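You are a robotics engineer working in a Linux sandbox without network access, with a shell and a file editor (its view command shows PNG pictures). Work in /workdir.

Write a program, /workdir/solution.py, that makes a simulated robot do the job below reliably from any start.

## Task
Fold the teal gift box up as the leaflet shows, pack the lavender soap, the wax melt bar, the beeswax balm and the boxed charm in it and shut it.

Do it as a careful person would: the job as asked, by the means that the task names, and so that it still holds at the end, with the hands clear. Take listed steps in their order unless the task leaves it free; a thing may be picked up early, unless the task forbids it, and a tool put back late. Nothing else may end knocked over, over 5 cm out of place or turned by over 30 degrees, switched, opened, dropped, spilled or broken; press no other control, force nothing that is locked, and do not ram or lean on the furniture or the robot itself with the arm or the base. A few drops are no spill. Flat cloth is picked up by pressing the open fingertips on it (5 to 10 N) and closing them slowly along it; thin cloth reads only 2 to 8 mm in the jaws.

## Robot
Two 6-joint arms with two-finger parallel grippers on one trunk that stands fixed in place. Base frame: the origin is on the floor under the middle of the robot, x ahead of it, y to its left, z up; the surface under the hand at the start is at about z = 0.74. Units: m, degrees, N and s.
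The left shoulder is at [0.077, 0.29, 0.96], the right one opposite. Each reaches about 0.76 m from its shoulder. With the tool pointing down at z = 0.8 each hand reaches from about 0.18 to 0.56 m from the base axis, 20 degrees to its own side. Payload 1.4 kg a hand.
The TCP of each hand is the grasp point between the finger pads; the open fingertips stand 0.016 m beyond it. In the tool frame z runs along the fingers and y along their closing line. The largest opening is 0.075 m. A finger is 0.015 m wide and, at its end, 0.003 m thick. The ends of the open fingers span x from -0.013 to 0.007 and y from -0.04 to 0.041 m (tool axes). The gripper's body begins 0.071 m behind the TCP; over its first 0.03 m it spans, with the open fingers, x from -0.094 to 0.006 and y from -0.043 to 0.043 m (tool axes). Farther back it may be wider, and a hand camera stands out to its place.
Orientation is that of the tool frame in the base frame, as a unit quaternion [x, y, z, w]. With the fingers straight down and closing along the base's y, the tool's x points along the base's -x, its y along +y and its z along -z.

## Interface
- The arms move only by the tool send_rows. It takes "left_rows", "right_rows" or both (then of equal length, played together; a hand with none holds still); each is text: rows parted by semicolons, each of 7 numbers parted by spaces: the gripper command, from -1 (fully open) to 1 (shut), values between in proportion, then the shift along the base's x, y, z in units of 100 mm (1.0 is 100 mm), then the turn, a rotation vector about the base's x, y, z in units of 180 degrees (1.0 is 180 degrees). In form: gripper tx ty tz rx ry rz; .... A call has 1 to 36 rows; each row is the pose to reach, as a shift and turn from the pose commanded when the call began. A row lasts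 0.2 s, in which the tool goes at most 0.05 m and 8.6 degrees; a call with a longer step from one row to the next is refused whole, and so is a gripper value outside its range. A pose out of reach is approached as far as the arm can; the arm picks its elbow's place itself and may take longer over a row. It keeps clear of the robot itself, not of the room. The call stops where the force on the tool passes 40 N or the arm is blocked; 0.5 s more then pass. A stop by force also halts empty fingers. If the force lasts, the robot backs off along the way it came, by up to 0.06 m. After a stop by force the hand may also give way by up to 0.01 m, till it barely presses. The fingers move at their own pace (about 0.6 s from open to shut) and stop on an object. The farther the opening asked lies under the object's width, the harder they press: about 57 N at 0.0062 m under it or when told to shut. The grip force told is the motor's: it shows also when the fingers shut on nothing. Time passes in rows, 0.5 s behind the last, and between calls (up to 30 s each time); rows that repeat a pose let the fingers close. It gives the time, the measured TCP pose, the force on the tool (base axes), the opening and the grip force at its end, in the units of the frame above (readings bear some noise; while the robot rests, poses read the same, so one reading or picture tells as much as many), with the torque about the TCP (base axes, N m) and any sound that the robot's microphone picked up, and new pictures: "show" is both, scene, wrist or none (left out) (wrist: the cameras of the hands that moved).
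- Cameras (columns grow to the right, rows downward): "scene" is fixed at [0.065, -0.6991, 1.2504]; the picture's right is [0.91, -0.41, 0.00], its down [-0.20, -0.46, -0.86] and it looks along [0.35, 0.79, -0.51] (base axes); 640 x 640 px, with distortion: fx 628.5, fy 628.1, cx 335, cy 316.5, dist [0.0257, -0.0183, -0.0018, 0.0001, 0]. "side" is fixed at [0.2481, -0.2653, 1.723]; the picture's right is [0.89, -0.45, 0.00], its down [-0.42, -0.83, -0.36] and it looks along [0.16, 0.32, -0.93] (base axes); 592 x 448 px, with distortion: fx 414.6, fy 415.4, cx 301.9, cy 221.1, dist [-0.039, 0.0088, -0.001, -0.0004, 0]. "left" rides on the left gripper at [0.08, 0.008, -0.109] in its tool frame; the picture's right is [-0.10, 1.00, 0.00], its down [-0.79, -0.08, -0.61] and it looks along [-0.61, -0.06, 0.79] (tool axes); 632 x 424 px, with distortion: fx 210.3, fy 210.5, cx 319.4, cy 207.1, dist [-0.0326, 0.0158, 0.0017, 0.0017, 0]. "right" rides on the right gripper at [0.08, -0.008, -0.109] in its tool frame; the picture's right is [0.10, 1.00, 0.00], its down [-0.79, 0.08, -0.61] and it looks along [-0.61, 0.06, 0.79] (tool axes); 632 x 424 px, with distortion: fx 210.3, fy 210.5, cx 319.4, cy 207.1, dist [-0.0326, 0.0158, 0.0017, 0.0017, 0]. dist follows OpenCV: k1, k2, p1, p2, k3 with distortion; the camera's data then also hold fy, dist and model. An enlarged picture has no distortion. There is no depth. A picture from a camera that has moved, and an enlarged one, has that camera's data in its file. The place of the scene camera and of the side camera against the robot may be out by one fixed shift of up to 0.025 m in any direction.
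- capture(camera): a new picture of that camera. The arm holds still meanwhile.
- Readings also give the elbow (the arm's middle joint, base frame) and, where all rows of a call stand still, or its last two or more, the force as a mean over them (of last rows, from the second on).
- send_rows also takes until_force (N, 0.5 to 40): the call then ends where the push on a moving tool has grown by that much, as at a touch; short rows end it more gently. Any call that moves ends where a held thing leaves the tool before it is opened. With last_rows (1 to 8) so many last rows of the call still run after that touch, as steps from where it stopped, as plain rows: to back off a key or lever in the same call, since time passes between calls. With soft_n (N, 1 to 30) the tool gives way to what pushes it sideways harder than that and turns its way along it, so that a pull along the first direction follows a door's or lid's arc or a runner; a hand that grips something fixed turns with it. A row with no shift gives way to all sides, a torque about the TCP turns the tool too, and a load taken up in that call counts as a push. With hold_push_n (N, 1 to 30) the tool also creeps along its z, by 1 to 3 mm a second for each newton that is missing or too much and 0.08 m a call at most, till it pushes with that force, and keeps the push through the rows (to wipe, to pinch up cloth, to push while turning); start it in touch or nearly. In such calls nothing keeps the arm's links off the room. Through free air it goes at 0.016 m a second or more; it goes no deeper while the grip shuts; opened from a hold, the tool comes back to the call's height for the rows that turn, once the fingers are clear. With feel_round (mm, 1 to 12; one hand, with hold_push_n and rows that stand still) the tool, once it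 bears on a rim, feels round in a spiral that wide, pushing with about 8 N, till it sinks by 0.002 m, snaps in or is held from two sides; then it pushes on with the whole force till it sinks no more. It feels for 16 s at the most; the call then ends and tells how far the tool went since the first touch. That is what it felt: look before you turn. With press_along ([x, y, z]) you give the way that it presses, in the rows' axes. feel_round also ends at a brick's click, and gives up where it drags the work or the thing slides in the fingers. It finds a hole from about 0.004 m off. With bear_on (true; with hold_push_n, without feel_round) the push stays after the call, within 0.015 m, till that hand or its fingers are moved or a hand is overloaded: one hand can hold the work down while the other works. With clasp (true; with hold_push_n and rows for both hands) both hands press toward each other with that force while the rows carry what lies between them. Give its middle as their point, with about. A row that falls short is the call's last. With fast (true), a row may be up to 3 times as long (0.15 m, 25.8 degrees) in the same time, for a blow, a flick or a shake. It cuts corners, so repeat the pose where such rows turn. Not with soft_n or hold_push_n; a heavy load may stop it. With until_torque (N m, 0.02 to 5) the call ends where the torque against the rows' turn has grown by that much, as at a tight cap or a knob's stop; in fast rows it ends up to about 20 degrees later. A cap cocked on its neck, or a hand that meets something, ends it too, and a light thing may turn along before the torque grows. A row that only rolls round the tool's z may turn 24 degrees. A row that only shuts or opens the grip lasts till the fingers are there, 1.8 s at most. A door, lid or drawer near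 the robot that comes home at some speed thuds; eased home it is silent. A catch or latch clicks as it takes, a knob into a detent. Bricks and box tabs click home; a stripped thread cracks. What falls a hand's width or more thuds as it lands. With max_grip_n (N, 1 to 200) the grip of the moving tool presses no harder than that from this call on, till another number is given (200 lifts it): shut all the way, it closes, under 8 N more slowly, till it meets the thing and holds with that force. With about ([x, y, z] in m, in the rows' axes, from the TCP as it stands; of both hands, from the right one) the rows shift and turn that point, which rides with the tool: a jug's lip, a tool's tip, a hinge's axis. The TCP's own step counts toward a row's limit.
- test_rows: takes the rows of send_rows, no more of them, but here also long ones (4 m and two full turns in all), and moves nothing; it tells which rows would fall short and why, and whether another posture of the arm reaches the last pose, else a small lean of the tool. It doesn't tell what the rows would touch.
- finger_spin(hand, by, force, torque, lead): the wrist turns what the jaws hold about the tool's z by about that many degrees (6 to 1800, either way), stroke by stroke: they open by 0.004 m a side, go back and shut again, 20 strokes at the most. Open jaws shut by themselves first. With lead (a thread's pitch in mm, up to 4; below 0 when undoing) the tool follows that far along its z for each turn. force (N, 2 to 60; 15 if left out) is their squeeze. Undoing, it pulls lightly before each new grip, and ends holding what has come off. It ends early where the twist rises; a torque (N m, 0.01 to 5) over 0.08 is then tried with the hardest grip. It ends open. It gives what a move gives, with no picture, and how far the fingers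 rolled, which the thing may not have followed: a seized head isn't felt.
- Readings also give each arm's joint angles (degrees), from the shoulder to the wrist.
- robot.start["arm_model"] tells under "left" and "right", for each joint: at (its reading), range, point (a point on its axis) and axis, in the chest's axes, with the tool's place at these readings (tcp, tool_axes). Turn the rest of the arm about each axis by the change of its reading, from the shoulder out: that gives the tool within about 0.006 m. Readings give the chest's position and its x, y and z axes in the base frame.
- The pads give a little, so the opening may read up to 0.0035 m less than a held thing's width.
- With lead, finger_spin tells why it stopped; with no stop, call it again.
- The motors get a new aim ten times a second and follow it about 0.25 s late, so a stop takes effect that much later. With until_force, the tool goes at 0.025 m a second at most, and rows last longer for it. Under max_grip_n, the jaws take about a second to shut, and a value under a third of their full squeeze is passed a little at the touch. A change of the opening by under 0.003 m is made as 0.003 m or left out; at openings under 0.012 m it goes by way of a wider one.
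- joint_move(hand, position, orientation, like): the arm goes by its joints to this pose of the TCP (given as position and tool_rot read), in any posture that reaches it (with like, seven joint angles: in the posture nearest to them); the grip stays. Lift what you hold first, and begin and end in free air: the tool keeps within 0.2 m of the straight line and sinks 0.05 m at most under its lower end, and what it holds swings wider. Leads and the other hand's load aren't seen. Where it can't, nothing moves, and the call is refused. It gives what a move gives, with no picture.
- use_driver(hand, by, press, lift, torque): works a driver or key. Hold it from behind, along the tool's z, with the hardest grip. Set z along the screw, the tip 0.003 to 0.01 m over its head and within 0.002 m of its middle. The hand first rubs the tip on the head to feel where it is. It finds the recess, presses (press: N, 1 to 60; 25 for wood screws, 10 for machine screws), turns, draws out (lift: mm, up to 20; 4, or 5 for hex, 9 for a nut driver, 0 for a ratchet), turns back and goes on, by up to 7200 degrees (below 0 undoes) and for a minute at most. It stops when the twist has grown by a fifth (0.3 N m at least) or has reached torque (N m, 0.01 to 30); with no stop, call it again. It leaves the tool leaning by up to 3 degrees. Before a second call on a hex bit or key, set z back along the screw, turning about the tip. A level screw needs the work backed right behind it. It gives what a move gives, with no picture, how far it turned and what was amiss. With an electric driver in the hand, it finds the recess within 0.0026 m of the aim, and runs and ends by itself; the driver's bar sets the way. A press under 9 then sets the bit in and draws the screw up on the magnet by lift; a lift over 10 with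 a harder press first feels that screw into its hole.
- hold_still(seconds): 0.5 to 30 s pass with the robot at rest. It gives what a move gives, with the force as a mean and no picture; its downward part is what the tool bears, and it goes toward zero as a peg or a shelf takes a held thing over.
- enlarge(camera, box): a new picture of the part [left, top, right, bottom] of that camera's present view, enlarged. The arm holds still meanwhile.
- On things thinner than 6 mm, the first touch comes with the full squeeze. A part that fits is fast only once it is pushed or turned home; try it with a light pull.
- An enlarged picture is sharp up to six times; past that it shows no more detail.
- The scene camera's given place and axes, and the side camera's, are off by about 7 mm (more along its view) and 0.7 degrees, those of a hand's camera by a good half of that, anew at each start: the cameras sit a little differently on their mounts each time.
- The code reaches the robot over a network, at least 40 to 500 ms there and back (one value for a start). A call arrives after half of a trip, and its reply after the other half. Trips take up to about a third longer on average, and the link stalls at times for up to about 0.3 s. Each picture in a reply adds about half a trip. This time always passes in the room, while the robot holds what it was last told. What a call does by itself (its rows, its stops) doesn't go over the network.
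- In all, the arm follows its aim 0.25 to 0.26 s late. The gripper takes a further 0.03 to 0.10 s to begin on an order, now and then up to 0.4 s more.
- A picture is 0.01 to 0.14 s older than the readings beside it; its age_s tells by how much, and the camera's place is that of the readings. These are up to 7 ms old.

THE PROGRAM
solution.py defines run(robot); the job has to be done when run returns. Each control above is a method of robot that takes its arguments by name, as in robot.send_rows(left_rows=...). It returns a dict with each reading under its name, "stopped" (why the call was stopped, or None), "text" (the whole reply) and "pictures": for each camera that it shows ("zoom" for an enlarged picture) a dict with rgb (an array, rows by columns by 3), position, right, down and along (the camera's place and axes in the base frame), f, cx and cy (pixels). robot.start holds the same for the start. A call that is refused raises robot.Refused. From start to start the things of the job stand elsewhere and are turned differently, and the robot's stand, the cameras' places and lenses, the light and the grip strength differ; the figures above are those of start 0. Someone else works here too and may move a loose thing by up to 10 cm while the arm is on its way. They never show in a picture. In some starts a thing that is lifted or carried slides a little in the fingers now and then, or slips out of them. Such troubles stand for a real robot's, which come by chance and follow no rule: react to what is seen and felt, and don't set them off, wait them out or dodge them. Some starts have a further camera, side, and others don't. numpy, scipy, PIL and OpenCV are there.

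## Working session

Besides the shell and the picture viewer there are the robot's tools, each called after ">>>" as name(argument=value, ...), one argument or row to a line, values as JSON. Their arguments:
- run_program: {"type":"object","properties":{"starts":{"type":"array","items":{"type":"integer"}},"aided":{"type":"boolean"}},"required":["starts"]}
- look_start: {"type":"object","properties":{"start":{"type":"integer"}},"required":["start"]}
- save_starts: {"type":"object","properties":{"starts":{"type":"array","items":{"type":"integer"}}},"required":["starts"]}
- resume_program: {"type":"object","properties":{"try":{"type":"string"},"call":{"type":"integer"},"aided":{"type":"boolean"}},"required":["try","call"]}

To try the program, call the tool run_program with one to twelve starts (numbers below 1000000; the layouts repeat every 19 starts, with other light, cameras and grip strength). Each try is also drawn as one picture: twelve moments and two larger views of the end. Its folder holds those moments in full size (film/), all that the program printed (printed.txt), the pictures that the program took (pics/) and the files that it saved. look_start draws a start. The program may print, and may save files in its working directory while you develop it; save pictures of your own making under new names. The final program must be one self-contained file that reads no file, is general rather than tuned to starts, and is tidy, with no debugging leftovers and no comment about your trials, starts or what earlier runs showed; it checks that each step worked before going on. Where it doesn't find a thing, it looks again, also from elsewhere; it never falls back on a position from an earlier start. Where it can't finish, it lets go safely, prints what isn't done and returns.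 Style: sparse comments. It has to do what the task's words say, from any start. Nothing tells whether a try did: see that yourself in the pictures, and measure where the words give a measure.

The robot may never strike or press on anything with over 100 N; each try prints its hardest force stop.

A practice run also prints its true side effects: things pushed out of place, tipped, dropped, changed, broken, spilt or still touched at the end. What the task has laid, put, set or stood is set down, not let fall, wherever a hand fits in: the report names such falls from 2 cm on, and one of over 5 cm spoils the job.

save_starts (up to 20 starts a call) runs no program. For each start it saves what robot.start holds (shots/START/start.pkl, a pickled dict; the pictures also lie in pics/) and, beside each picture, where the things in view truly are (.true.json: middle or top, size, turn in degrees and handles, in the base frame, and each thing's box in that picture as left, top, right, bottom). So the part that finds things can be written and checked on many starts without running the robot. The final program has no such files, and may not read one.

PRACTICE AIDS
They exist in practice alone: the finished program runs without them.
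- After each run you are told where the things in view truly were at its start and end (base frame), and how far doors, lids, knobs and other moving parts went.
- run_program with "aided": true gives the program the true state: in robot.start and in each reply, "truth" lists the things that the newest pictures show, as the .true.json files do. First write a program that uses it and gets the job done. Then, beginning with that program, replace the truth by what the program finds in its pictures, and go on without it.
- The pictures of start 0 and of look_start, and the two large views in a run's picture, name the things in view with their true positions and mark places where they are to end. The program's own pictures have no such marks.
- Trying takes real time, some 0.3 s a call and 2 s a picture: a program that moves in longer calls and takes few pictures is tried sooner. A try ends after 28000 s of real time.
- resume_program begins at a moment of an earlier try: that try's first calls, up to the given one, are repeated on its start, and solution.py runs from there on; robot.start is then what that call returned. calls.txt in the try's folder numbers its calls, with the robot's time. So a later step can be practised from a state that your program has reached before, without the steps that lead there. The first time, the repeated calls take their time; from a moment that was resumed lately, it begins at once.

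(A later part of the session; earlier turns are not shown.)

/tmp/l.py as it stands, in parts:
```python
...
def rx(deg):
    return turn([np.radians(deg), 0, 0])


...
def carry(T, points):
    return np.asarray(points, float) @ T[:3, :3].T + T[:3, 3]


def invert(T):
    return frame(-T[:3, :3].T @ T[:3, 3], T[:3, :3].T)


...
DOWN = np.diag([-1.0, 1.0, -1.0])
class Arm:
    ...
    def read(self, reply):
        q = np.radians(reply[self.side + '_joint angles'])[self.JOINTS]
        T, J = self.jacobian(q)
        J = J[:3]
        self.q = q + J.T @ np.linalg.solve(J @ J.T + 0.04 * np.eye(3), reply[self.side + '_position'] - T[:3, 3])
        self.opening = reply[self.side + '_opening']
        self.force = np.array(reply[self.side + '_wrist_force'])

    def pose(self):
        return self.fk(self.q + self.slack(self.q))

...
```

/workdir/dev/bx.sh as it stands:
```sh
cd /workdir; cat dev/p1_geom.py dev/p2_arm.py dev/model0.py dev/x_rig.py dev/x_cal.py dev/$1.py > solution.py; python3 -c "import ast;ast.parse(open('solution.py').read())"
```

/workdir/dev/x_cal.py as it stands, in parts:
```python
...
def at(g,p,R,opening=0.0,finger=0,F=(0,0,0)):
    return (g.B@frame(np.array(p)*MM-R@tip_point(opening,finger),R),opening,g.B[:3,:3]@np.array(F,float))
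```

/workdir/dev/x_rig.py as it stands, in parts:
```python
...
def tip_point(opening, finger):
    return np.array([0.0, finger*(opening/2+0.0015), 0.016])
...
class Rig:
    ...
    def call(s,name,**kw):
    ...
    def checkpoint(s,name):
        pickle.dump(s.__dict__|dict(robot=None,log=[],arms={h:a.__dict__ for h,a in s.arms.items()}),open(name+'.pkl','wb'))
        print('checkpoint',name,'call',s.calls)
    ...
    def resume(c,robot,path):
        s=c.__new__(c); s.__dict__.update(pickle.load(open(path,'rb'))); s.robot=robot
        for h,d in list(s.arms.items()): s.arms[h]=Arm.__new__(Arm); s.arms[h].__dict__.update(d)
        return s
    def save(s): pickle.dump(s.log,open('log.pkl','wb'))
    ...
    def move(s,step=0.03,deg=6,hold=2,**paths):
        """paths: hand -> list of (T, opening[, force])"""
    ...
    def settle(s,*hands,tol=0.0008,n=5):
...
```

View /tmp/m.png

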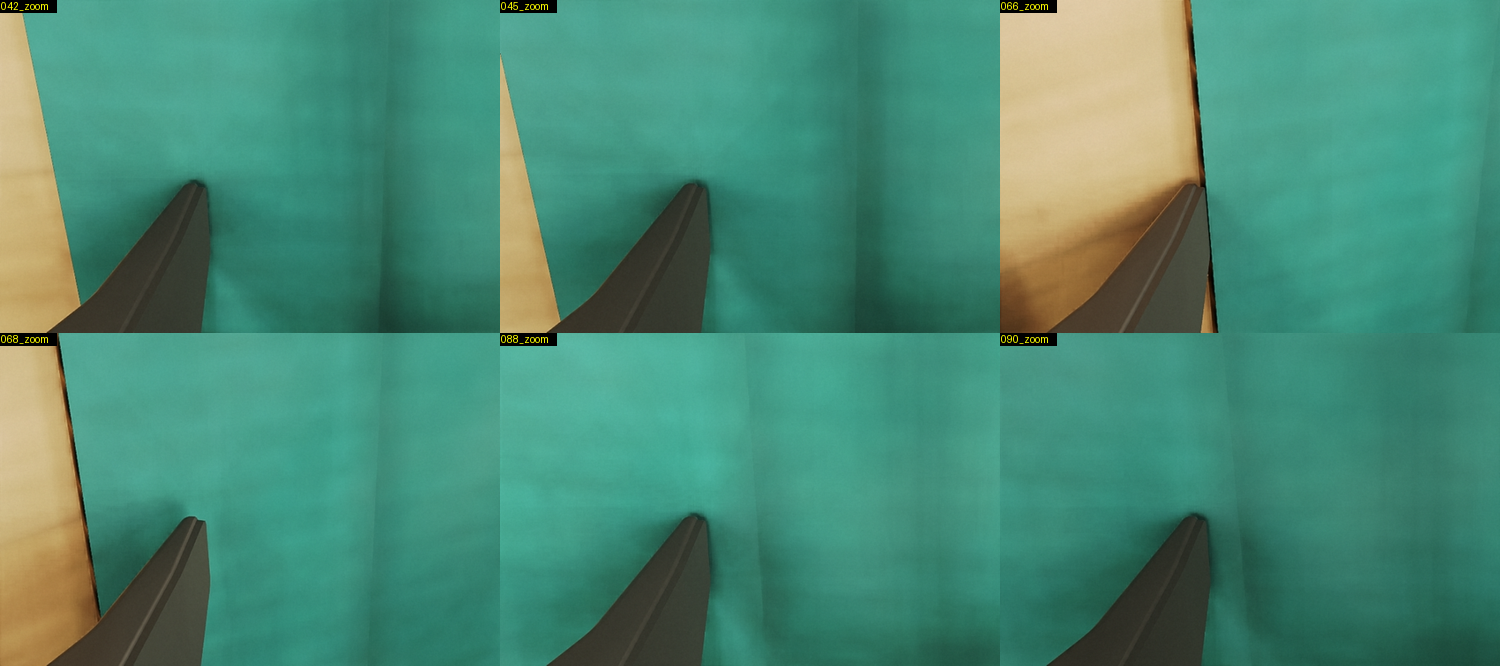

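```bash
cd /workdir; cat >> dev/x_cal.py <<'E'
def tip_now(g,h,finger):
    a=g.arms[h]; return (carry(invert(g.B)@a.pose(),tip_point(a.opening,finger))*1000).round(1)
E
cat > dev/e3.py <<'E'

def run(robot):
    g=Rig.resume(robot,'/workdir/runs/009_start6/down.pkl'); B=g.B; arm=g.arms['right']
    def ang():
        g.call('enlarge',camera='right',box=[232,160,292,200]); return g.truth['right side']['now'] if g.truth['right side']['call']==g.calls else None
    def rep(tag): print(g.calls,tag,tip_now(g,'right',-1),(B[:3,:3].T@arm.force).round(1),ang())
    try:
        for tilt,f in ((0,6),(10,9),(55,5)):
            RR=rx(tilt)@DOWN
            g.move(right=[at(g,[0,-146,15],RR,0.075,-1)]); g.settle('right')
            g.move(right=[at(g,[0,-141,0],RR,0.075,-1),at(g,[0,-141,0],RR,0.075,-1,F=(0,0,-2))],step=0.004)
            g.move(right=[at(g,[0,-137,0],RR,0.075,-1,F=(0,3,-2))],step=0.004); rep((tilt,f))
            g.move(right=[at(g,[0,-137,0],RR,0.075,-1,F=(0,f,-2))],step=0.004); rep('pushed')
            for z in (0,3,5,7,9,12,16):
                g.move(right=[at(g,[0,-137,z],RR,0.075,-1,F=(0,f,0))],step=0.004); rep(z)
                if tip_now(g,'right',-1)[1]>-128: break
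            g.move(right=[at(g,[0,-150,z],RR,0.075,-1),at(g,[0,-150,40],RR,0.075,-1)]); print('rest',ang())
            RR=rx(20)@DOWN
            g.move(right=[at(g,[0,-125,40],RR,0.075,-1),at(g,[0,-130,3],RR,0.075,-1,F=(0,0,-5)),at(g,[0,-130,20],RR,0.075,-1)])
    finally: g.save()
E
sh dev/bx.sh e3
```

```text
(no output)
```

>>> resume_program(
  try="009_start6",
  call=27,
  aided=true,
)

```text
start 6: the program ran to its end; ended at 99 s after 54 calls; force stops 0; side effects: gw box is still touched; picture: runs/011_start6/film.png
truly, at the start (base frame, m): teal gift box middle [0.386, -0.015, 0.741], turned -100.0 degrees; lavender soap middle [0.34, 0.211, 0.749], turned -44.0 degrees; teal gift box inside top [0.388, -0.015, 0.743], turned -100.0 degrees; wax melt bar middle [0.445, 0.23, 0.748], turned -3.0 degrees; beeswax balm middle [0.358, -0.214, 0.749], turned -13.0 degrees; boxed charm middle [0.567, -0.224, 0.748], turned -34.0 degrees; teal gift box right front ear middle [0.267, -0.11, 0.741], turned to -0.0 degrees (shut 90.0, open 0.0); teal gift box left front ear middle [0.305, 0.115, 0.741], turned to -0.0 degrees (shut 90.0, open 0.0); teal gift box right side middle [0.367, -0.127, 0.741], turned to 0.0 degrees (shut 90.0, open 0.0); teal gift box left side middle [0.406, 0.098, 0.741], turned to 0.0 degrees (shut 90.0, open 0.0); teal gift box front wall middle [0.288, 0.002, 0.741], turned to -0.0 degrees (shut 90.0, open 0.0); teal gift box wall top middle [0.263, 0.006, 0.741], turned to -0.0 degrees (shut 90.0, open 0.0); teal gift box inner wall middle [0.238, 0.011, 0.741], turned to -0.0 degrees (shut 90.0, open 0.0); teal gift box right back ear middle [0.464, -0.144, 0.741], turned to 0.0 degrees (shut 90.0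, open 0.0); teal gift box left back ear middle [0.503, 0.081, 0.741], turned to 0.0 degrees (shut 90.0, open 0.0); teal gift box back wall middle [0.484, -0.032, 0.741], turned to -0.0 degrees (shut 90.0, open 0.0)
truly, at the end (base frame, m): teal gift box middle [0.387, -0.015, 0.741], turned -100.0 degrees; lavender soap middle [0.34, 0.211, 0.749], turned -44.0 degrees; teal gift box inside top [0.388, -0.015, 0.743], turned -100.0 degrees; wax melt bar middle [0.445, 0.23, 0.748], turned -3.0 degrees; beeswax balm middle [0.359, -0.215, 0.749], turned -14.0 degrees; boxed charm middle [0.567, -0.224, 0.748], turned -34.0 degrees; teal gift box right side middle [0.367, -0.128, 0.741], turned to -0.0 degrees (shut 90.0, open 0.0); teal gift box left side middle [0.406, 0.097, 0.741], turned to 0.0 degrees (shut 90.0, open 0.0); teal gift box right back ear middle [0.464, -0.144, 0.742], turned to 0.1 degrees (shut 90.0, open 0.0); teal gift box left back ear middle [0.503, 0.08, 0.742], turned to 0.0 degrees (shut 90.0, open 0.0); teal gift box right front ear middle [0.267, -0.11, 0.742], turned to 0.0 degrees (shut 90.0, open 0.0); teal gift box left front ear middle [0.306, 0.115, 0.742], turned to 0.0 degrees (shut 90.0, open 0.0); teal gift box back wall middle [0.484, -0.032, 0.741], turned to 0.0 degrees (shut 90.0, open 0.0); teal gift box front wall middle [0.289, 0.002, 0.742], turned to 0.0 degrees (shut 90.0, open 0.0); teal gift box wall top middle [0.263, 0.006, 0.742], turned to -0.0 degrees (shut 90.0, open 0.0); teal gift box inner wall middle [0.238, 0.011, 0.742], turned to -0.0 degrees (shut 90.0, open 0.0)
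truly, parts that move: teal gift box right front ear turns from 90 (shut) to 0 (open) degrees: -0 at the start, -0 to -0 on the way, 0 at the end; teal gift box left front ear turns from 90 (shut) to 0 (open) degrees: -0 at the start, -0 to -0 on the way, 0 at the end; teal gift box right side turns from 90 (shut) to 0 (open) degrees: 0 at the start, 0 to 10.6 on the way, -0 at the end; teal gift box left side turns from 90 (shut) to 0 (open) degrees: 0 at the start, 0 to 0 on the way, 0 at the end; teal gift box front wall turns from 90 (shut) to 0 (open) degrees: -0 at the start, -0 to -0 on the way, 0 at the end; teal gift box wall top turns from 90 (shut) to 0 (open) degrees: -0 at the start, -0 to -0 on the way, -0 at the end; teal gift box inner wall turns from 90 (shut) to 0 (open) degrees: -0 at the start, -0 to -0 on the way, -0 at the end; teal gift box right back ear turns from 90 (shut) to 0 (open) degrees: 0 at the start, 0 to 0.1 on the way, 0.1 at the end
31 (0, 6) [  -1.8 -141.9    4.7] [-2.5 -7.   6.6] 0.0
33 pushed [   0.1 -126.9    3.4] [-2.1 -4.3  3.5] -0.0
35 0 [   1.8 -117.9    3.5] [-2.  -2.9  2.8] -0.0
rest -0.0
44 (10, 9) [  -4.5 -140.9    0.8] [-2.9 -5.3  4.1] 0.0
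46 pushed [  -4.  -134.3    1. ] [-2.8 -9.9  4.9] -0.0
48 0 [  -4.  -134.     1.1] [ -3.8 -10.5   1.5] 0.0
50 3 [  -3.6 -133.9    1.5] [ 0.9 -8.5 -2.3] 0.1
52 5 [  -3.4 -133.7    1.8] [-0.2 -8.8 -2.6] 0.3
54 7 [  -3.6 -133.7    2.8] [ 0.9 -8.5 -2.1] 1.7
56 9 [  -3.5 -133.7    4.1] [-0.1 -8.7 -2.7] 3.4
58 12 [  -3.4 -133.6    6.2] [ 0.3 -7.9 -3.6] 6.2
60 16 [  -3.4 -133.1    9.6] [-0.1 -7.9 -4.6] 10.6
rest -0.0
71 (55, 5) [   0.1 -133.1    7.4] [-1.4 -2.5  7. ] -0.0
73 pushed [   0.2 -130.6    7.2] [-1.8 -2.6  6.7] -0.0
75 0 [  -0.1 -128.1    7.3] [-0.4 -1.4  3.7] -0.0
77 3 [  -0.7 -127.     8. ] [ 0.3 -0.6 -1.1] -0.0
rest 0.0
```

```bash
cd /workdir; cat > dev/e3.py <<'E'

def run(robot):
    g=Rig.resume(robot,'/workdir/runs/009_start6/down.pkl'); B=g.B; arm=g.arms['right']
    def ang():
        g.call('capture',camera='right'); return [g.truth[k]['now'] if g.truth[k]['call']==g.calls else None for k in('right side','right front ear')],g.truth['teal gift box']['centre'],g.truth['teal gift box']['tilt']
    def rep(tag): print(g.calls,tag,tip_now(g,'right',-1),(B[:3,:3].T@arm.force).round(1),ang())
    try:
        RR=rx(12)@DOWN; f=9
        P=lambda y,z,F=(0,0,0),R=RR:at(g,[0,y,z],R,0.075,-1,F)
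        g.move(right=[P(-146,15)]); g.settle('right')
        g.move(right=[P(-141,0),P(-141,0,(0,0,-2)),P(-137,0,(0,3,-2)),P(-137,0,(0,f,-2))],step=0.004); rep('pushed')
        for a,f in ((10,9),(20,7),(30,4),(45,0)):
            c,s=np.cos(np.radians(a)),np.sin(np.radians(a))
            g.move(right=[P(-91.5-47*c,46*s-1,(0,f,0))],step=0.003); rep(a)
        g.move(right=[P(-145,30)],step=0.004); rep('free')
        g.move(right=[P(-150,3)],step=0.004)
        for y,z in ((-120,12),(-105,25),(-95,30)):
            g.move(right=[P(y,z)],step=0.004); rep(y)
        g.move(right=[P(-145,15)],step=0.004); rep('free')
        g.checkpoint('s90')
        for y,z in ((-95,30),(-80,30),(-68,28)):
            g.move(right=[P(y,z,R=rx(35)@DOWN)],step=0.004); rep(y)
        g.move(right=[P(-145,25,R=rx(35)@DOWN)],step=0.004); rep('free')
        g.call('hold_still',seconds=20); rep('later')
    finally: g.save()
E
sh dev/bx.sh e3
```

```text
(no output)
```

>>> resume_program(
  try="009_start6",
  call=27,
  aided=true,
)

```text
start 6: the program ran to its end; ended at 108 s after 37 calls; force stops 0; side effects: gw box is still touched; picture: runs/012_start6/film.png
truly, at the start (base frame, m): teal gift box middle [0.386, -0.015, 0.741], turned -100.0 degrees; lavender soap middle [0.34, 0.211, 0.749], turned -44.0 degrees; teal gift box inside top [0.388, -0.015, 0.743], turned -100.0 degrees; wax melt bar middle [0.445, 0.23, 0.748], turned -3.0 degrees; beeswax balm middle [0.358, -0.214, 0.749], turned -13.0 degrees; boxed charm middle [0.567, -0.224, 0.748], turned -34.0 degrees; teal gift box right front ear middle [0.267, -0.11, 0.741], turned to -0.0 degrees (shut 90.0, open 0.0); teal gift box left front ear middle [0.305, 0.115, 0.741], turned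 to -0.0 degrees (shut 90.0, open 0.0); teal gift box right side middle [0.367, -0.127, 0.741], turned to 0.0 degrees (shut 90.0, open 0.0); teal gift box left side middle [0.406, 0.098, 0.741], turned to 0.0 degrees (shut 90.0, open 0.0); teal gift box front wall middle [0.288, 0.002, 0.741], turned to -0.0 degrees (shut 90.0, open 0.0); teal gift box wall top middle [0.263, 0.006, 0.741], turned to -0.0 degrees (shut 90.0, open 0.0); teal gift box inner wall middle [0.238, 0.011, 0.741], turned to -0.0 degrees (shut 90.0, open 0.0); teal gift box right back ear middle [0.464, -0.144, 0.741], turned to 0.0 degrees (shut 90.0, open 0.0); teal gift box left back ear middle [0.503, 0.081, 0.741], turned to 0.0 degrees (shut 90.0, open 0.0); teal gift box back wall middle [0.484, -0.032, 0.741], turned to -0.0 degrees (shut 90.0, open 0.0)
truly, at the end (base frame, m): teal gift box middle [0.387, -0.015, 0.741], turned -100.0 degrees; lavender soap middle [0.34, 0.211, 0.749], turned -44.0 degrees; teal gift box inside top [0.388, -0.016, 0.743], turned -100.0 degrees; wax melt bar middle [0.445, 0.23, 0.748], turned -3.0 degrees; beeswax balm middle [0.358, -0.214, 0.749], turned -13.0 degrees; boxed charm middle [0.567, -0.224, 0.748], turned -34.0 degrees; teal gift box left side middle [0.406, 0.097, 0.742], turned to 0.0 degrees (shut 90.0, open 0.0); teal gift box right side middle [0.367, -0.128, 0.742], turned to 0.0 degrees (shut 90.0, open 0.0); teal gift box left back ear middle [0.503, 0.08, 0.742], turned to 0.0 degrees (shut 90.0, open 0.0); teal gift box right back ear middle [0.464, -0.145, 0.742], turned to 0.0 degrees (shut 90.0, open 0.0); teal gift box left front ear middle [0.306, 0.114, 0.742], turned to -0.0 degrees (shut 90.0, open 0.0); teal gift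 box right front ear middle [0.267, -0.11, 0.742], turned to 0.0 degrees (shut 90.0, open 0.0); teal gift box back wall middle [0.484, -0.032, 0.741], turned to 0.0 degrees (shut 90.0, open 0.0); teal gift box front wall middle [0.289, 0.002, 0.742], turned to 0.0 degrees (shut 90.0, open 0.0); teal gift box wall top middle [0.263, 0.006, 0.742], turned to -0.0 degrees (shut 90.0, open 0.0); teal gift box inner wall middle [0.238, 0.01, 0.742], turned to -0.0 degrees (shut 90.0, open 0.0)
truly, parts that move: teal gift box right front ear turns from 90 (shut) to 0 (open) degrees: -0 at the start, -0 to -0 on the way, 0 at the end; teal gift box left front ear turns from 90 (shut) to 0 (open) degrees: -0 at the start, -0 to -0 on the way, -0 at the end; teal gift box right side turns from 90 (shut) to 0 (open) degrees: 0 at the start, 0 to 8.9 on the way, 0 at the end; teal gift box left side turns from 90 (shut) to 0 (open) degrees: 0 at the start, 0 to 0 on the way, 0 at the end; teal gift box front wall turns from 90 (shut) to 0 (open) degrees: -0 at the start, -0 to -0 on the way, 0 at the end; teal gift box wall top turns from 90 (shut) to 0 (open) degrees: -0 at the start, -0 to -0 on the way, -0 at the end; teal gift box inner wall turns from 90 (shut) to 0 (open) degrees: -0 at the start, -0 to -0 on the way, -0 at the end; teal gift box right back ear turns from 90 (shut) to 0 (open) degrees: 0 at the start, 0 to 0 on the way, 0 at the end
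34 pushed [  -2.6 -134.3    1.1] [ -2.9 -10.    3.2] ([-0.0, 0.0], [0.386, -0.015, 0.741], 0)
36 10 [  -2.  -133.9    4.2] [-0.  -6.9 -3.4] ([3.5, 0.0], [0.386, -0.015, 0.741], 0)
38 20 [  -2.  -134.1    8.2] [-0.1 -6.5 -5. ] ([8.9, 0.0], [0.386, -0.015, 0.741], 0)
40 30 [   7.9 -111.3   26.8] [-0.2 -0.6 -1.2] ([-0.0, 0.0], [0.386, -0.015, 0.741], 0)
42 45 [  -2.5 -124.9   30.3] [-0.5 -0.1 -2.1] ([-0.0, 0.0], [0.386, -0.015, 0.741], 0)
44 free [  -0.9 -146.1   28.5] [ 3.5  1.6 -0.9] ([-0.0, 0.0], [0.386, -0.015, 0.741], 0)
47 -120 [  -0.6 -120.9   10.5] [-2.1 -2.1  1.4] ([-0.0, 0.0], [0.386, -0.015, 0.741], 0)
49 -105 [  -2.3 -106.8   22.1] [-0.3 -0.5 -2.2] ([-0.0, 0.0], [0.386, -0.015, 0.741], 0)
51 -95 [ -1.  -94.7  29.2] [-2.8 -2.7  1. ] ([-0.0, 0.0], [0.386, -0.015, 0.741], 0)
53 free [  -1.  -146.8   13.1] [ 3.1  1.9 -1.5] ([0.0, 0.0], [0.386, -0.015, 0.741], 0)
checkpoint s90 call 54
55 -95 [ -0.8 -96.4  27.9] [ 2.9  1.1 -1.7] ([0.0, 0.0], [0.386, -0.015, 0.741], 0)
57 -80 [ -1.4 -80.5  28.3] [-2.3 -1.7  0.9] ([0.0, 0.0], [0.386, -0.015, 0.741], 0)
59 -68 [ -1.9 -69.   27.4] [-2.4 -2.1  1.6] ([0.0, 0.0], [0.386, -0.015, 0.741], 0)
61 free [   0.5 -147.    23.3] [ 2.2  1.  -1.4] ([0.0, 0.0], [0.386, -0.015, 0.741], 0)
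63 later [  -0.5 -147.8   23.7] [ 2.4  1.  -1.5] ([0.0, 0.0], [0.387, -0.015, 0.741], 0)
```

```bash
cd /workdir; python3 - <<'E'
s=open('dev/e3.py').read()
s=s.replace("f=9\n","f=14\n        g.move(left=[at(g,[0,55,3],rx(-25)@DOWN,F=(0,-3,-24))])\n")
s=s.replace("((10,9),(20,7),(30,4),(45,0))","((10,14),(17,14),(24,13),(30,12),(37,10),(45,8),(55,6))")
s=s.replace("rep(a)\n","rep(a)\n            if g.truth['right side']['now']<1: return\n")
s=s.replace("g.move(right=[P(-145,30)],step=0.004)","g.move(right=[P(-125,25),P(-150,15)],step=0.004)")
s=s.replace("((-120,12),(-105,25),(-95,30))","((-120,15,),(-105,25),(-90,30))")
open('dev/e3.py','w').write(s)
E
sh dev/bx.sh e3
```

```text
(no output)
```

>>> resume_program(
  try="009_start6",
  call=27,
  aided=true,
)

```text
start 6: the program ran to its end; ended at 115 s after 44 calls; force stops 0; side effects: gw box is still touched; picture: runs/013_start6/film.png
truly, at the start (base frame, m): teal gift box middle [0.386, -0.015, 0.741], turned -100.0 degrees; lavender soap middle [0.34, 0.211, 0.749], turned -44.0 degrees; teal gift box inside top [0.388, -0.015, 0.743], turned -100.0 degrees; wax melt bar middle [0.445, 0.23, 0.748], turned -3.0 degrees; beeswax balm middle [0.358, -0.214, 0.749], turned -13.0 degrees; boxed charm middle [0.567, -0.224, 0.748], turned -34.0 degrees; teal gift box right front ear middle [0.267, -0.11, 0.741], turned to -0.0 degrees (shut 90.0, open 0.0); teal gift box left front ear middle [0.305, 0.115, 0.741], turned to -0.0 degrees (shut 90.0, open 0.0); teal gift box right side middle [0.367, -0.127, 0.741], turned to 0.0 degrees (shut 90.0, open 0.0); teal gift box left side middle [0.406, 0.098, 0.741], turned to 0.0 degrees (shut 90.0, open 0.0); teal gift box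 front wall middle [0.288, 0.002, 0.741], turned to -0.0 degrees (shut 90.0, open 0.0); teal gift box wall top middle [0.263, 0.006, 0.741], turned to -0.0 degrees (shut 90.0, open 0.0); teal gift box inner wall middle [0.238, 0.011, 0.741], turned to -0.0 degrees (shut 90.0, open 0.0); teal gift box right back ear middle [0.464, -0.144, 0.741], turned to 0.0 degrees (shut 90.0, open 0.0); teal gift box left back ear middle [0.503, 0.081, 0.741], turned to 0.0 degrees (shut 90.0, open 0.0); teal gift box back wall middle [0.484, -0.032, 0.741], turned to -0.0 degrees (shut 90.0, open 0.0)
truly, at the end (base frame, m): teal gift box middle [0.386, -0.017, 0.741], turned -100.0 degrees; lavender soap middle [0.34, 0.211, 0.749], turned -44.0 degrees; teal gift box inside top [0.388, -0.017, 0.743], turned -100.0 degrees; wax melt bar middle [0.445, 0.23, 0.748], turned -3.0 degrees; beeswax balm middle [0.358, -0.214, 0.749], turned -13.0 degrees; boxed charm middle [0.567, -0.224, 0.748], turned -34.0 degrees; teal gift box left side middle [0.406, 0.096, 0.741], turned to 0.0 degrees (shut 90.0, open 0.0); teal gift box right side middle [0.366, -0.129, 0.744], turned to 5.5 degrees (shut 90.0, open 0.0); teal gift box left back ear middle [0.503, 0.078, 0.742], turned to 0.0 degrees (shut 90.0, open 0.0); teal gift box right back ear middle [0.463, -0.146, 0.744], turned to 0.0 degrees (shut 90.0, open 0.0); teal gift box right front ear middle [0.266, -0.111, 0.744], turned to 0.0 degrees (shut 90.0, open 0.0); teal gift box left front ear middle [0.306, 0.114, 0.742], turned to -0.0 degrees (shut 90.0, open 0.0); teal gift box back wall middle [0.484, -0.034, 0.741], turned to 0.0 degrees (shut 90.0, open 0.0); teal gift box front wall middle [0.288, 0.001, 0.742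], turned to 0.0 degrees (shut 90.0, open 0.0); teal gift box wall top middle [0.263, 0.006, 0.742], turned to -0.0 degrees (shut 90.0, open 0.0); teal gift box inner wall middle [0.238, 0.01, 0.742], turned to -0.0 degrees (shut 90.0, open 0.0)
truly, parts that move: teal gift box right front ear turns from 90 (shut) to 0 (open) degrees: -0 at the start, -0 to -0 on the way, 0 at the end; teal gift box left front ear turns from 90 (shut) to 0 (open) degrees: -0 at the start, -0 to -0 on the way, -0 at the end; teal gift box right side turns from 90 (shut) to 0 (open) degrees: 0 at the start, 0 to 19.2 on the way, 5.5 at the end; teal gift box left side turns from 90 (shut) to 0 (open) degrees: 0 at the start, 0 to 0 on the way, 0 at the end; teal gift box front wall turns from 90 (shut) to 0 (open) degrees: -0 at the start, -0 to -0 on the way, 0 at the end; teal gift box wall top turns from 90 (shut) to 0 (open) degrees: -0 at the start, -0 to -0 on the way, -0 at the end; teal gift box inner wall turns from 90 (shut) to 0 (open) degrees: -0 at the start, -0 to -0 on the way, -0 at the end; teal gift box right back ear turns from 90 (shut) to 0 (open) degrees: 0 at the start, 0 to 0 on the way, 0 at the end
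35 pushed [  -2.1 -133.     1. ] [ -3.4 -15.    3.7] ([-0.0, 0.0], [0.386, -0.015, 0.741], 0)
37 10 [  -1.6 -132.8    3.8] [  0.4 -11.1  -2.7] ([2.8, 0.0], [0.386, -0.015, 0.741], 0)
39 17 [  -1.7 -132.4    7.1] [ -0.5 -11.9  -3.2] ([7.4, 0.0], [0.386, -0.015, 0.741], 0)
41 24 [  -1.9 -132.    11.1] [ -0.2 -12.2  -3.6] ([12.4, 0.0], [0.386, -0.015, 0.741], 0)
43 30 [  -1.8 -130.8   15.8] [ -0.6 -10.5  -4. ] ([19.2, 0.0], [0.386, -0.015, 0.741], 0)
45 37 [ 13.4 -76.7  41.3] [-0.8  0.3 -1.6] ([5.5, 0.0], [0.386, -0.015, 0.741], 0)
47 45 [ 10.3 -78.7  42.5] [-0.9 -0.4 -1.1] ([5.5, 0.0], [0.386, -0.015, 0.741], 0)
49 55 [ 10.1 -83.3  46. ] [-0.7 -0.6 -1.6] ([5.5, 0.0], [0.386, -0.015, 0.741], 0)
51 free [  -2.5 -150.1   13.9] [ 3.3  1.7 -1.3] ([5.5, 0.0], [0.386, -0.015, 0.741], 0)
54 -120 [  -1.7 -120.9   15.1] [-2.3 -2.6  0.2] ([5.5, 0.0], [0.386, -0.015, 0.741], 0)
56 -105 [  -1.7 -106.    23.3] [-1.  -1.6  0.2] ([5.5, 0.0], [0.386, -0.015, 0.741], 0)
58 -90 [ -1.  -91.4  29.2] [-2.1 -2.8  1.2] ([5.5, 0.0], [0.386, -0.015, 0.741], 0)
60 free [  -2.5 -147.2   13.6] [ 2.4  1.8 -0.5] ([5.5, 0.0], [0.386, -0.016, 0.741], 0)
checkpoint s90 call 61
62 -95 [ -0.9 -96.5  28.6] [ 3.1  1.6 -1. ] ([5.5, 0.0], [0.386, -0.016, 0.741], 0)
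64 -80 [ -2.3 -80.   29.5] [-2.9 -2.3  1.3] ([5.5, 0.0], [0.386, -0.016, 0.741], 0)
66 -68 [ -2.6 -68.1  27.4] [-2.3 -1.8  1. ] ([5.5, 0.0], [0.386, -0.016, 0.741], 0)
68 free [   0.1 -146.4   23.8] [ 2.   1.3 -2.3] ([5.5, 0.0], [0.386, -0.016, 0.741], 0)
70 later [  -0.9 -147.4   24.2] [ 1.6  1.  -1.2] ([5.5, 0.0], [0.386, -0.017, 0.741], 0)
```

```bash
cd /workdir; ls; ls dev runs; cat dev/bx.sh; cat dev/p1_geom.py dev/p2_arm.py
```

```text
dev
pics
runs
shots
solution.py
start0
dev:
a1.py
a2.py
a3.py
a4.py
a5.py
a6.py
base0.py
bx.sh
cal.pkl
e1.py
e2.py
e3.py
geo0.py
geo1.py
kin0.py
model0.py
mont.py
p1_geom.py
p2_arm.py
x_cal.py
x_rig.py

runs:
002_start0
003_start3
004_start6
005_start15
005_start6
006_start6
007_start6
008_start6
009_start6
010_start6
011_start6
012_start6
013_start6
cd /workdir; cat dev/p1_geom.py dev/p2_arm.py dev/model0.py dev/x_rig.py dev/x_cal.py dev/$1.py > solution.py; python3 -c "import ast;ast.parse(open('solution.py').read())"
import cv2
import numpy as np
from scipy.spatial.transform import Rotation

SIDES = ('left', 'right')
SIGN = {'left': 1, 'right': -1}
TABLE = 0.74
CARD = 0.0028
MM = 0.001


def turn(vector):
    return cv2.Rodrigues(np.asarray(vector, float))[0]


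def turn_vector(R):
    return Rotation.from_matrix(R).as_rotvec()


def frame(p=(0, 0, 0), R=None):
    T = np.eye(4)
    T[:3, 3] = p
    if R is not None:
        T[:3, :3] = R
    return T


def rx(deg):
    return turn([np.radians(deg), 0, 0])


def ry(deg):
    return turn([0, np.radians(deg), 0])


def rz(deg):
    return turn([0, 0, np.radians(deg)])


def about(point, R):
    return frame(point - R @ point, R)


def carry(T, points):
    return np.asarray(points, float) @ T[:3, :3].T + T[:3, 3]


def invert(T):
    return frame(-T[:3, :3].T @ T[:3, 3], T[:3, :3].T)


def gap(A, B):
    """The shift and turn, in base axes, that lead from pose A to pose B."""
    return np.r_[B[:3, 3] - A[:3, 3], turn_vector(B[:3, :3] @ A[:3, :3].T)]


def nudged(T, step):
    return frame(T[:3, 3] + step[:3], turn(step[3:]) @ T[:3, :3])


def squared(R):
    u, _, vt = np.linalg.svd(R)
    return u @ vt


def unit(v):
    v = np.asarray(v, float)
    return v / (np.linalg.norm(v, axis=-1, keepdims=True) + 1e-12)


def wrap(angle, period=360):
    return (angle + period / 2) % period - period / 2


DOWN = np.diag([-1.0, 1.0, -1.0])


class Arm:
    """Kinematics of one arm, with the error between its readings and its true pose."""
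    FRICTION = np.radians([0.3, 1.15, 0.75, 0.6, 0.6, 0.6])
    FLEX = np.radians([0.0, 0.12, 0.25, 1.0, 1.5, 0.0])
    STIFFNESS = np.array([80.0, 80.0, 80.0, 10.0, 10.0, 10.0])
    JOINTS = [0, 1, 3, 4, 5, 6]

    def __init__(self, side, start):
        model = start['arm_model'][side]
        chest = np.round(start['chest position'], 3)
        self.side = side
        self.at = np.radians(model['at'])[self.JOINTS]
        self.limits = np.radians(model['range'])[self.JOINTS]
        self.points = np.array(model['point'])[self.JOINTS] + chest
        self.axes = unit(np.array(model['axis'])[self.JOINTS])
        self.home = frame(np.array(model['tcp']) + chest, squared(np.array(model['tool_axes']).T))
        self.offset = np.zeros(6)
        self.flex = self.FLEX.copy()
        self.local = np.zeros(6)
        self.grip = -1.0
        self.read(start)
        self.order = self.q.copy()
        self.sent = self.fk(self.q)
        pic = start['pictures'][side]
        axes = squared(np.stack([pic['right'], pic['down'], pic['along']], 1))
        self.mount = frame([0.0804, 0.0077 * SIGN[side], -0.1098], self.home[:3, :3].T @ axes)

    def chain(self, q):
        R, t = np.eye(3), np.zeros(3)
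        points, axes = np.empty((6, 3)), np.empty((6, 3))
        for j, (p, a) in enumerate(zip(self.points, self.axes)):
            points[j], axes[j] = R @ p + t, R @ a
            R = R @ turn(a * (q[j] - self.at[j]))
            t = points[j] - R @ p
        return frame(t, R) @ self.home, points, axes

    def fk(self, q):
        return self.chain(q)[0]

    def jacobian(self, q):
        T, points, axes = self.chain(q)
        return T, np.vstack([np.cross(axes, T[:3, 3] - points).T, axes.T])

    def ik(self, target, q):
        q = q.copy()
        for _ in range(40):
            T, J = self.jacobian(q)
            error = gap(T, target)
            if np.abs(error).max() < 2e-5:
                return q
            step = np.linalg.solve(J.T @ J + 1e-5 * np.eye(6), J.T @ error)
            q += step * min(1.0, 0.4 / np.abs(step).max())
        return None

    def weight(self, q):
        T, p, axes = self.chain(q)
        masses = np.array([0, 1.24, 0.85, 0.46, 0.35, 0.6])
        centres = np.array([p[0], (p[1] + p[2]) / 2, (p[2] + p[3]) / 2, (p[3] + p[4]) / 2, p[5],
                            carry(T, [-0.04, 0, -0.095])])
        moment = np.cumsum((masses[:, None] * centres)[::-1], 0)[::-1]
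        moment -= np.cumsum(masses[::-1])[::-1, None] * p
        return (axes * np.cross(moment, [0, 0, -9.81])).sum(1)

    def slack(self, q):
        return self.offset + self.local + self.flex * self.weight(q)

    def read(self, reply):
        q = np.radians(reply[self.side + '_joint angles'])[self.JOINTS]
        T, J = self.jacobian(q)
        J = J[:3]
        self.q = q + J.T @ np.linalg.solve(J @ J.T + 0.04 * np.eye(3), reply[self.side + '_position'] - T[:3, 3])
        self.opening = reply[self.side + '_opening']
        self.force = np.array(reply[self.side + '_wrist_force'])

    def pose(self):
        return self.fk(self.q + self.slack(self.q))

    def solve(self, target, seed):
        """The joint readings at which the tool truly is at the target, or None."""
        q = self.ik(target, seed + self.slack(seed))
        if q is None:
            return None
        q = q - self.slack(q - self.slack(q))
        return q if self.margin(q) > 0 else None

    def margin(self, q):
        return np.degrees(min((q - self.limits[:, 0]).min(), (self.limits[:, 1] - q).min())) - 2
```

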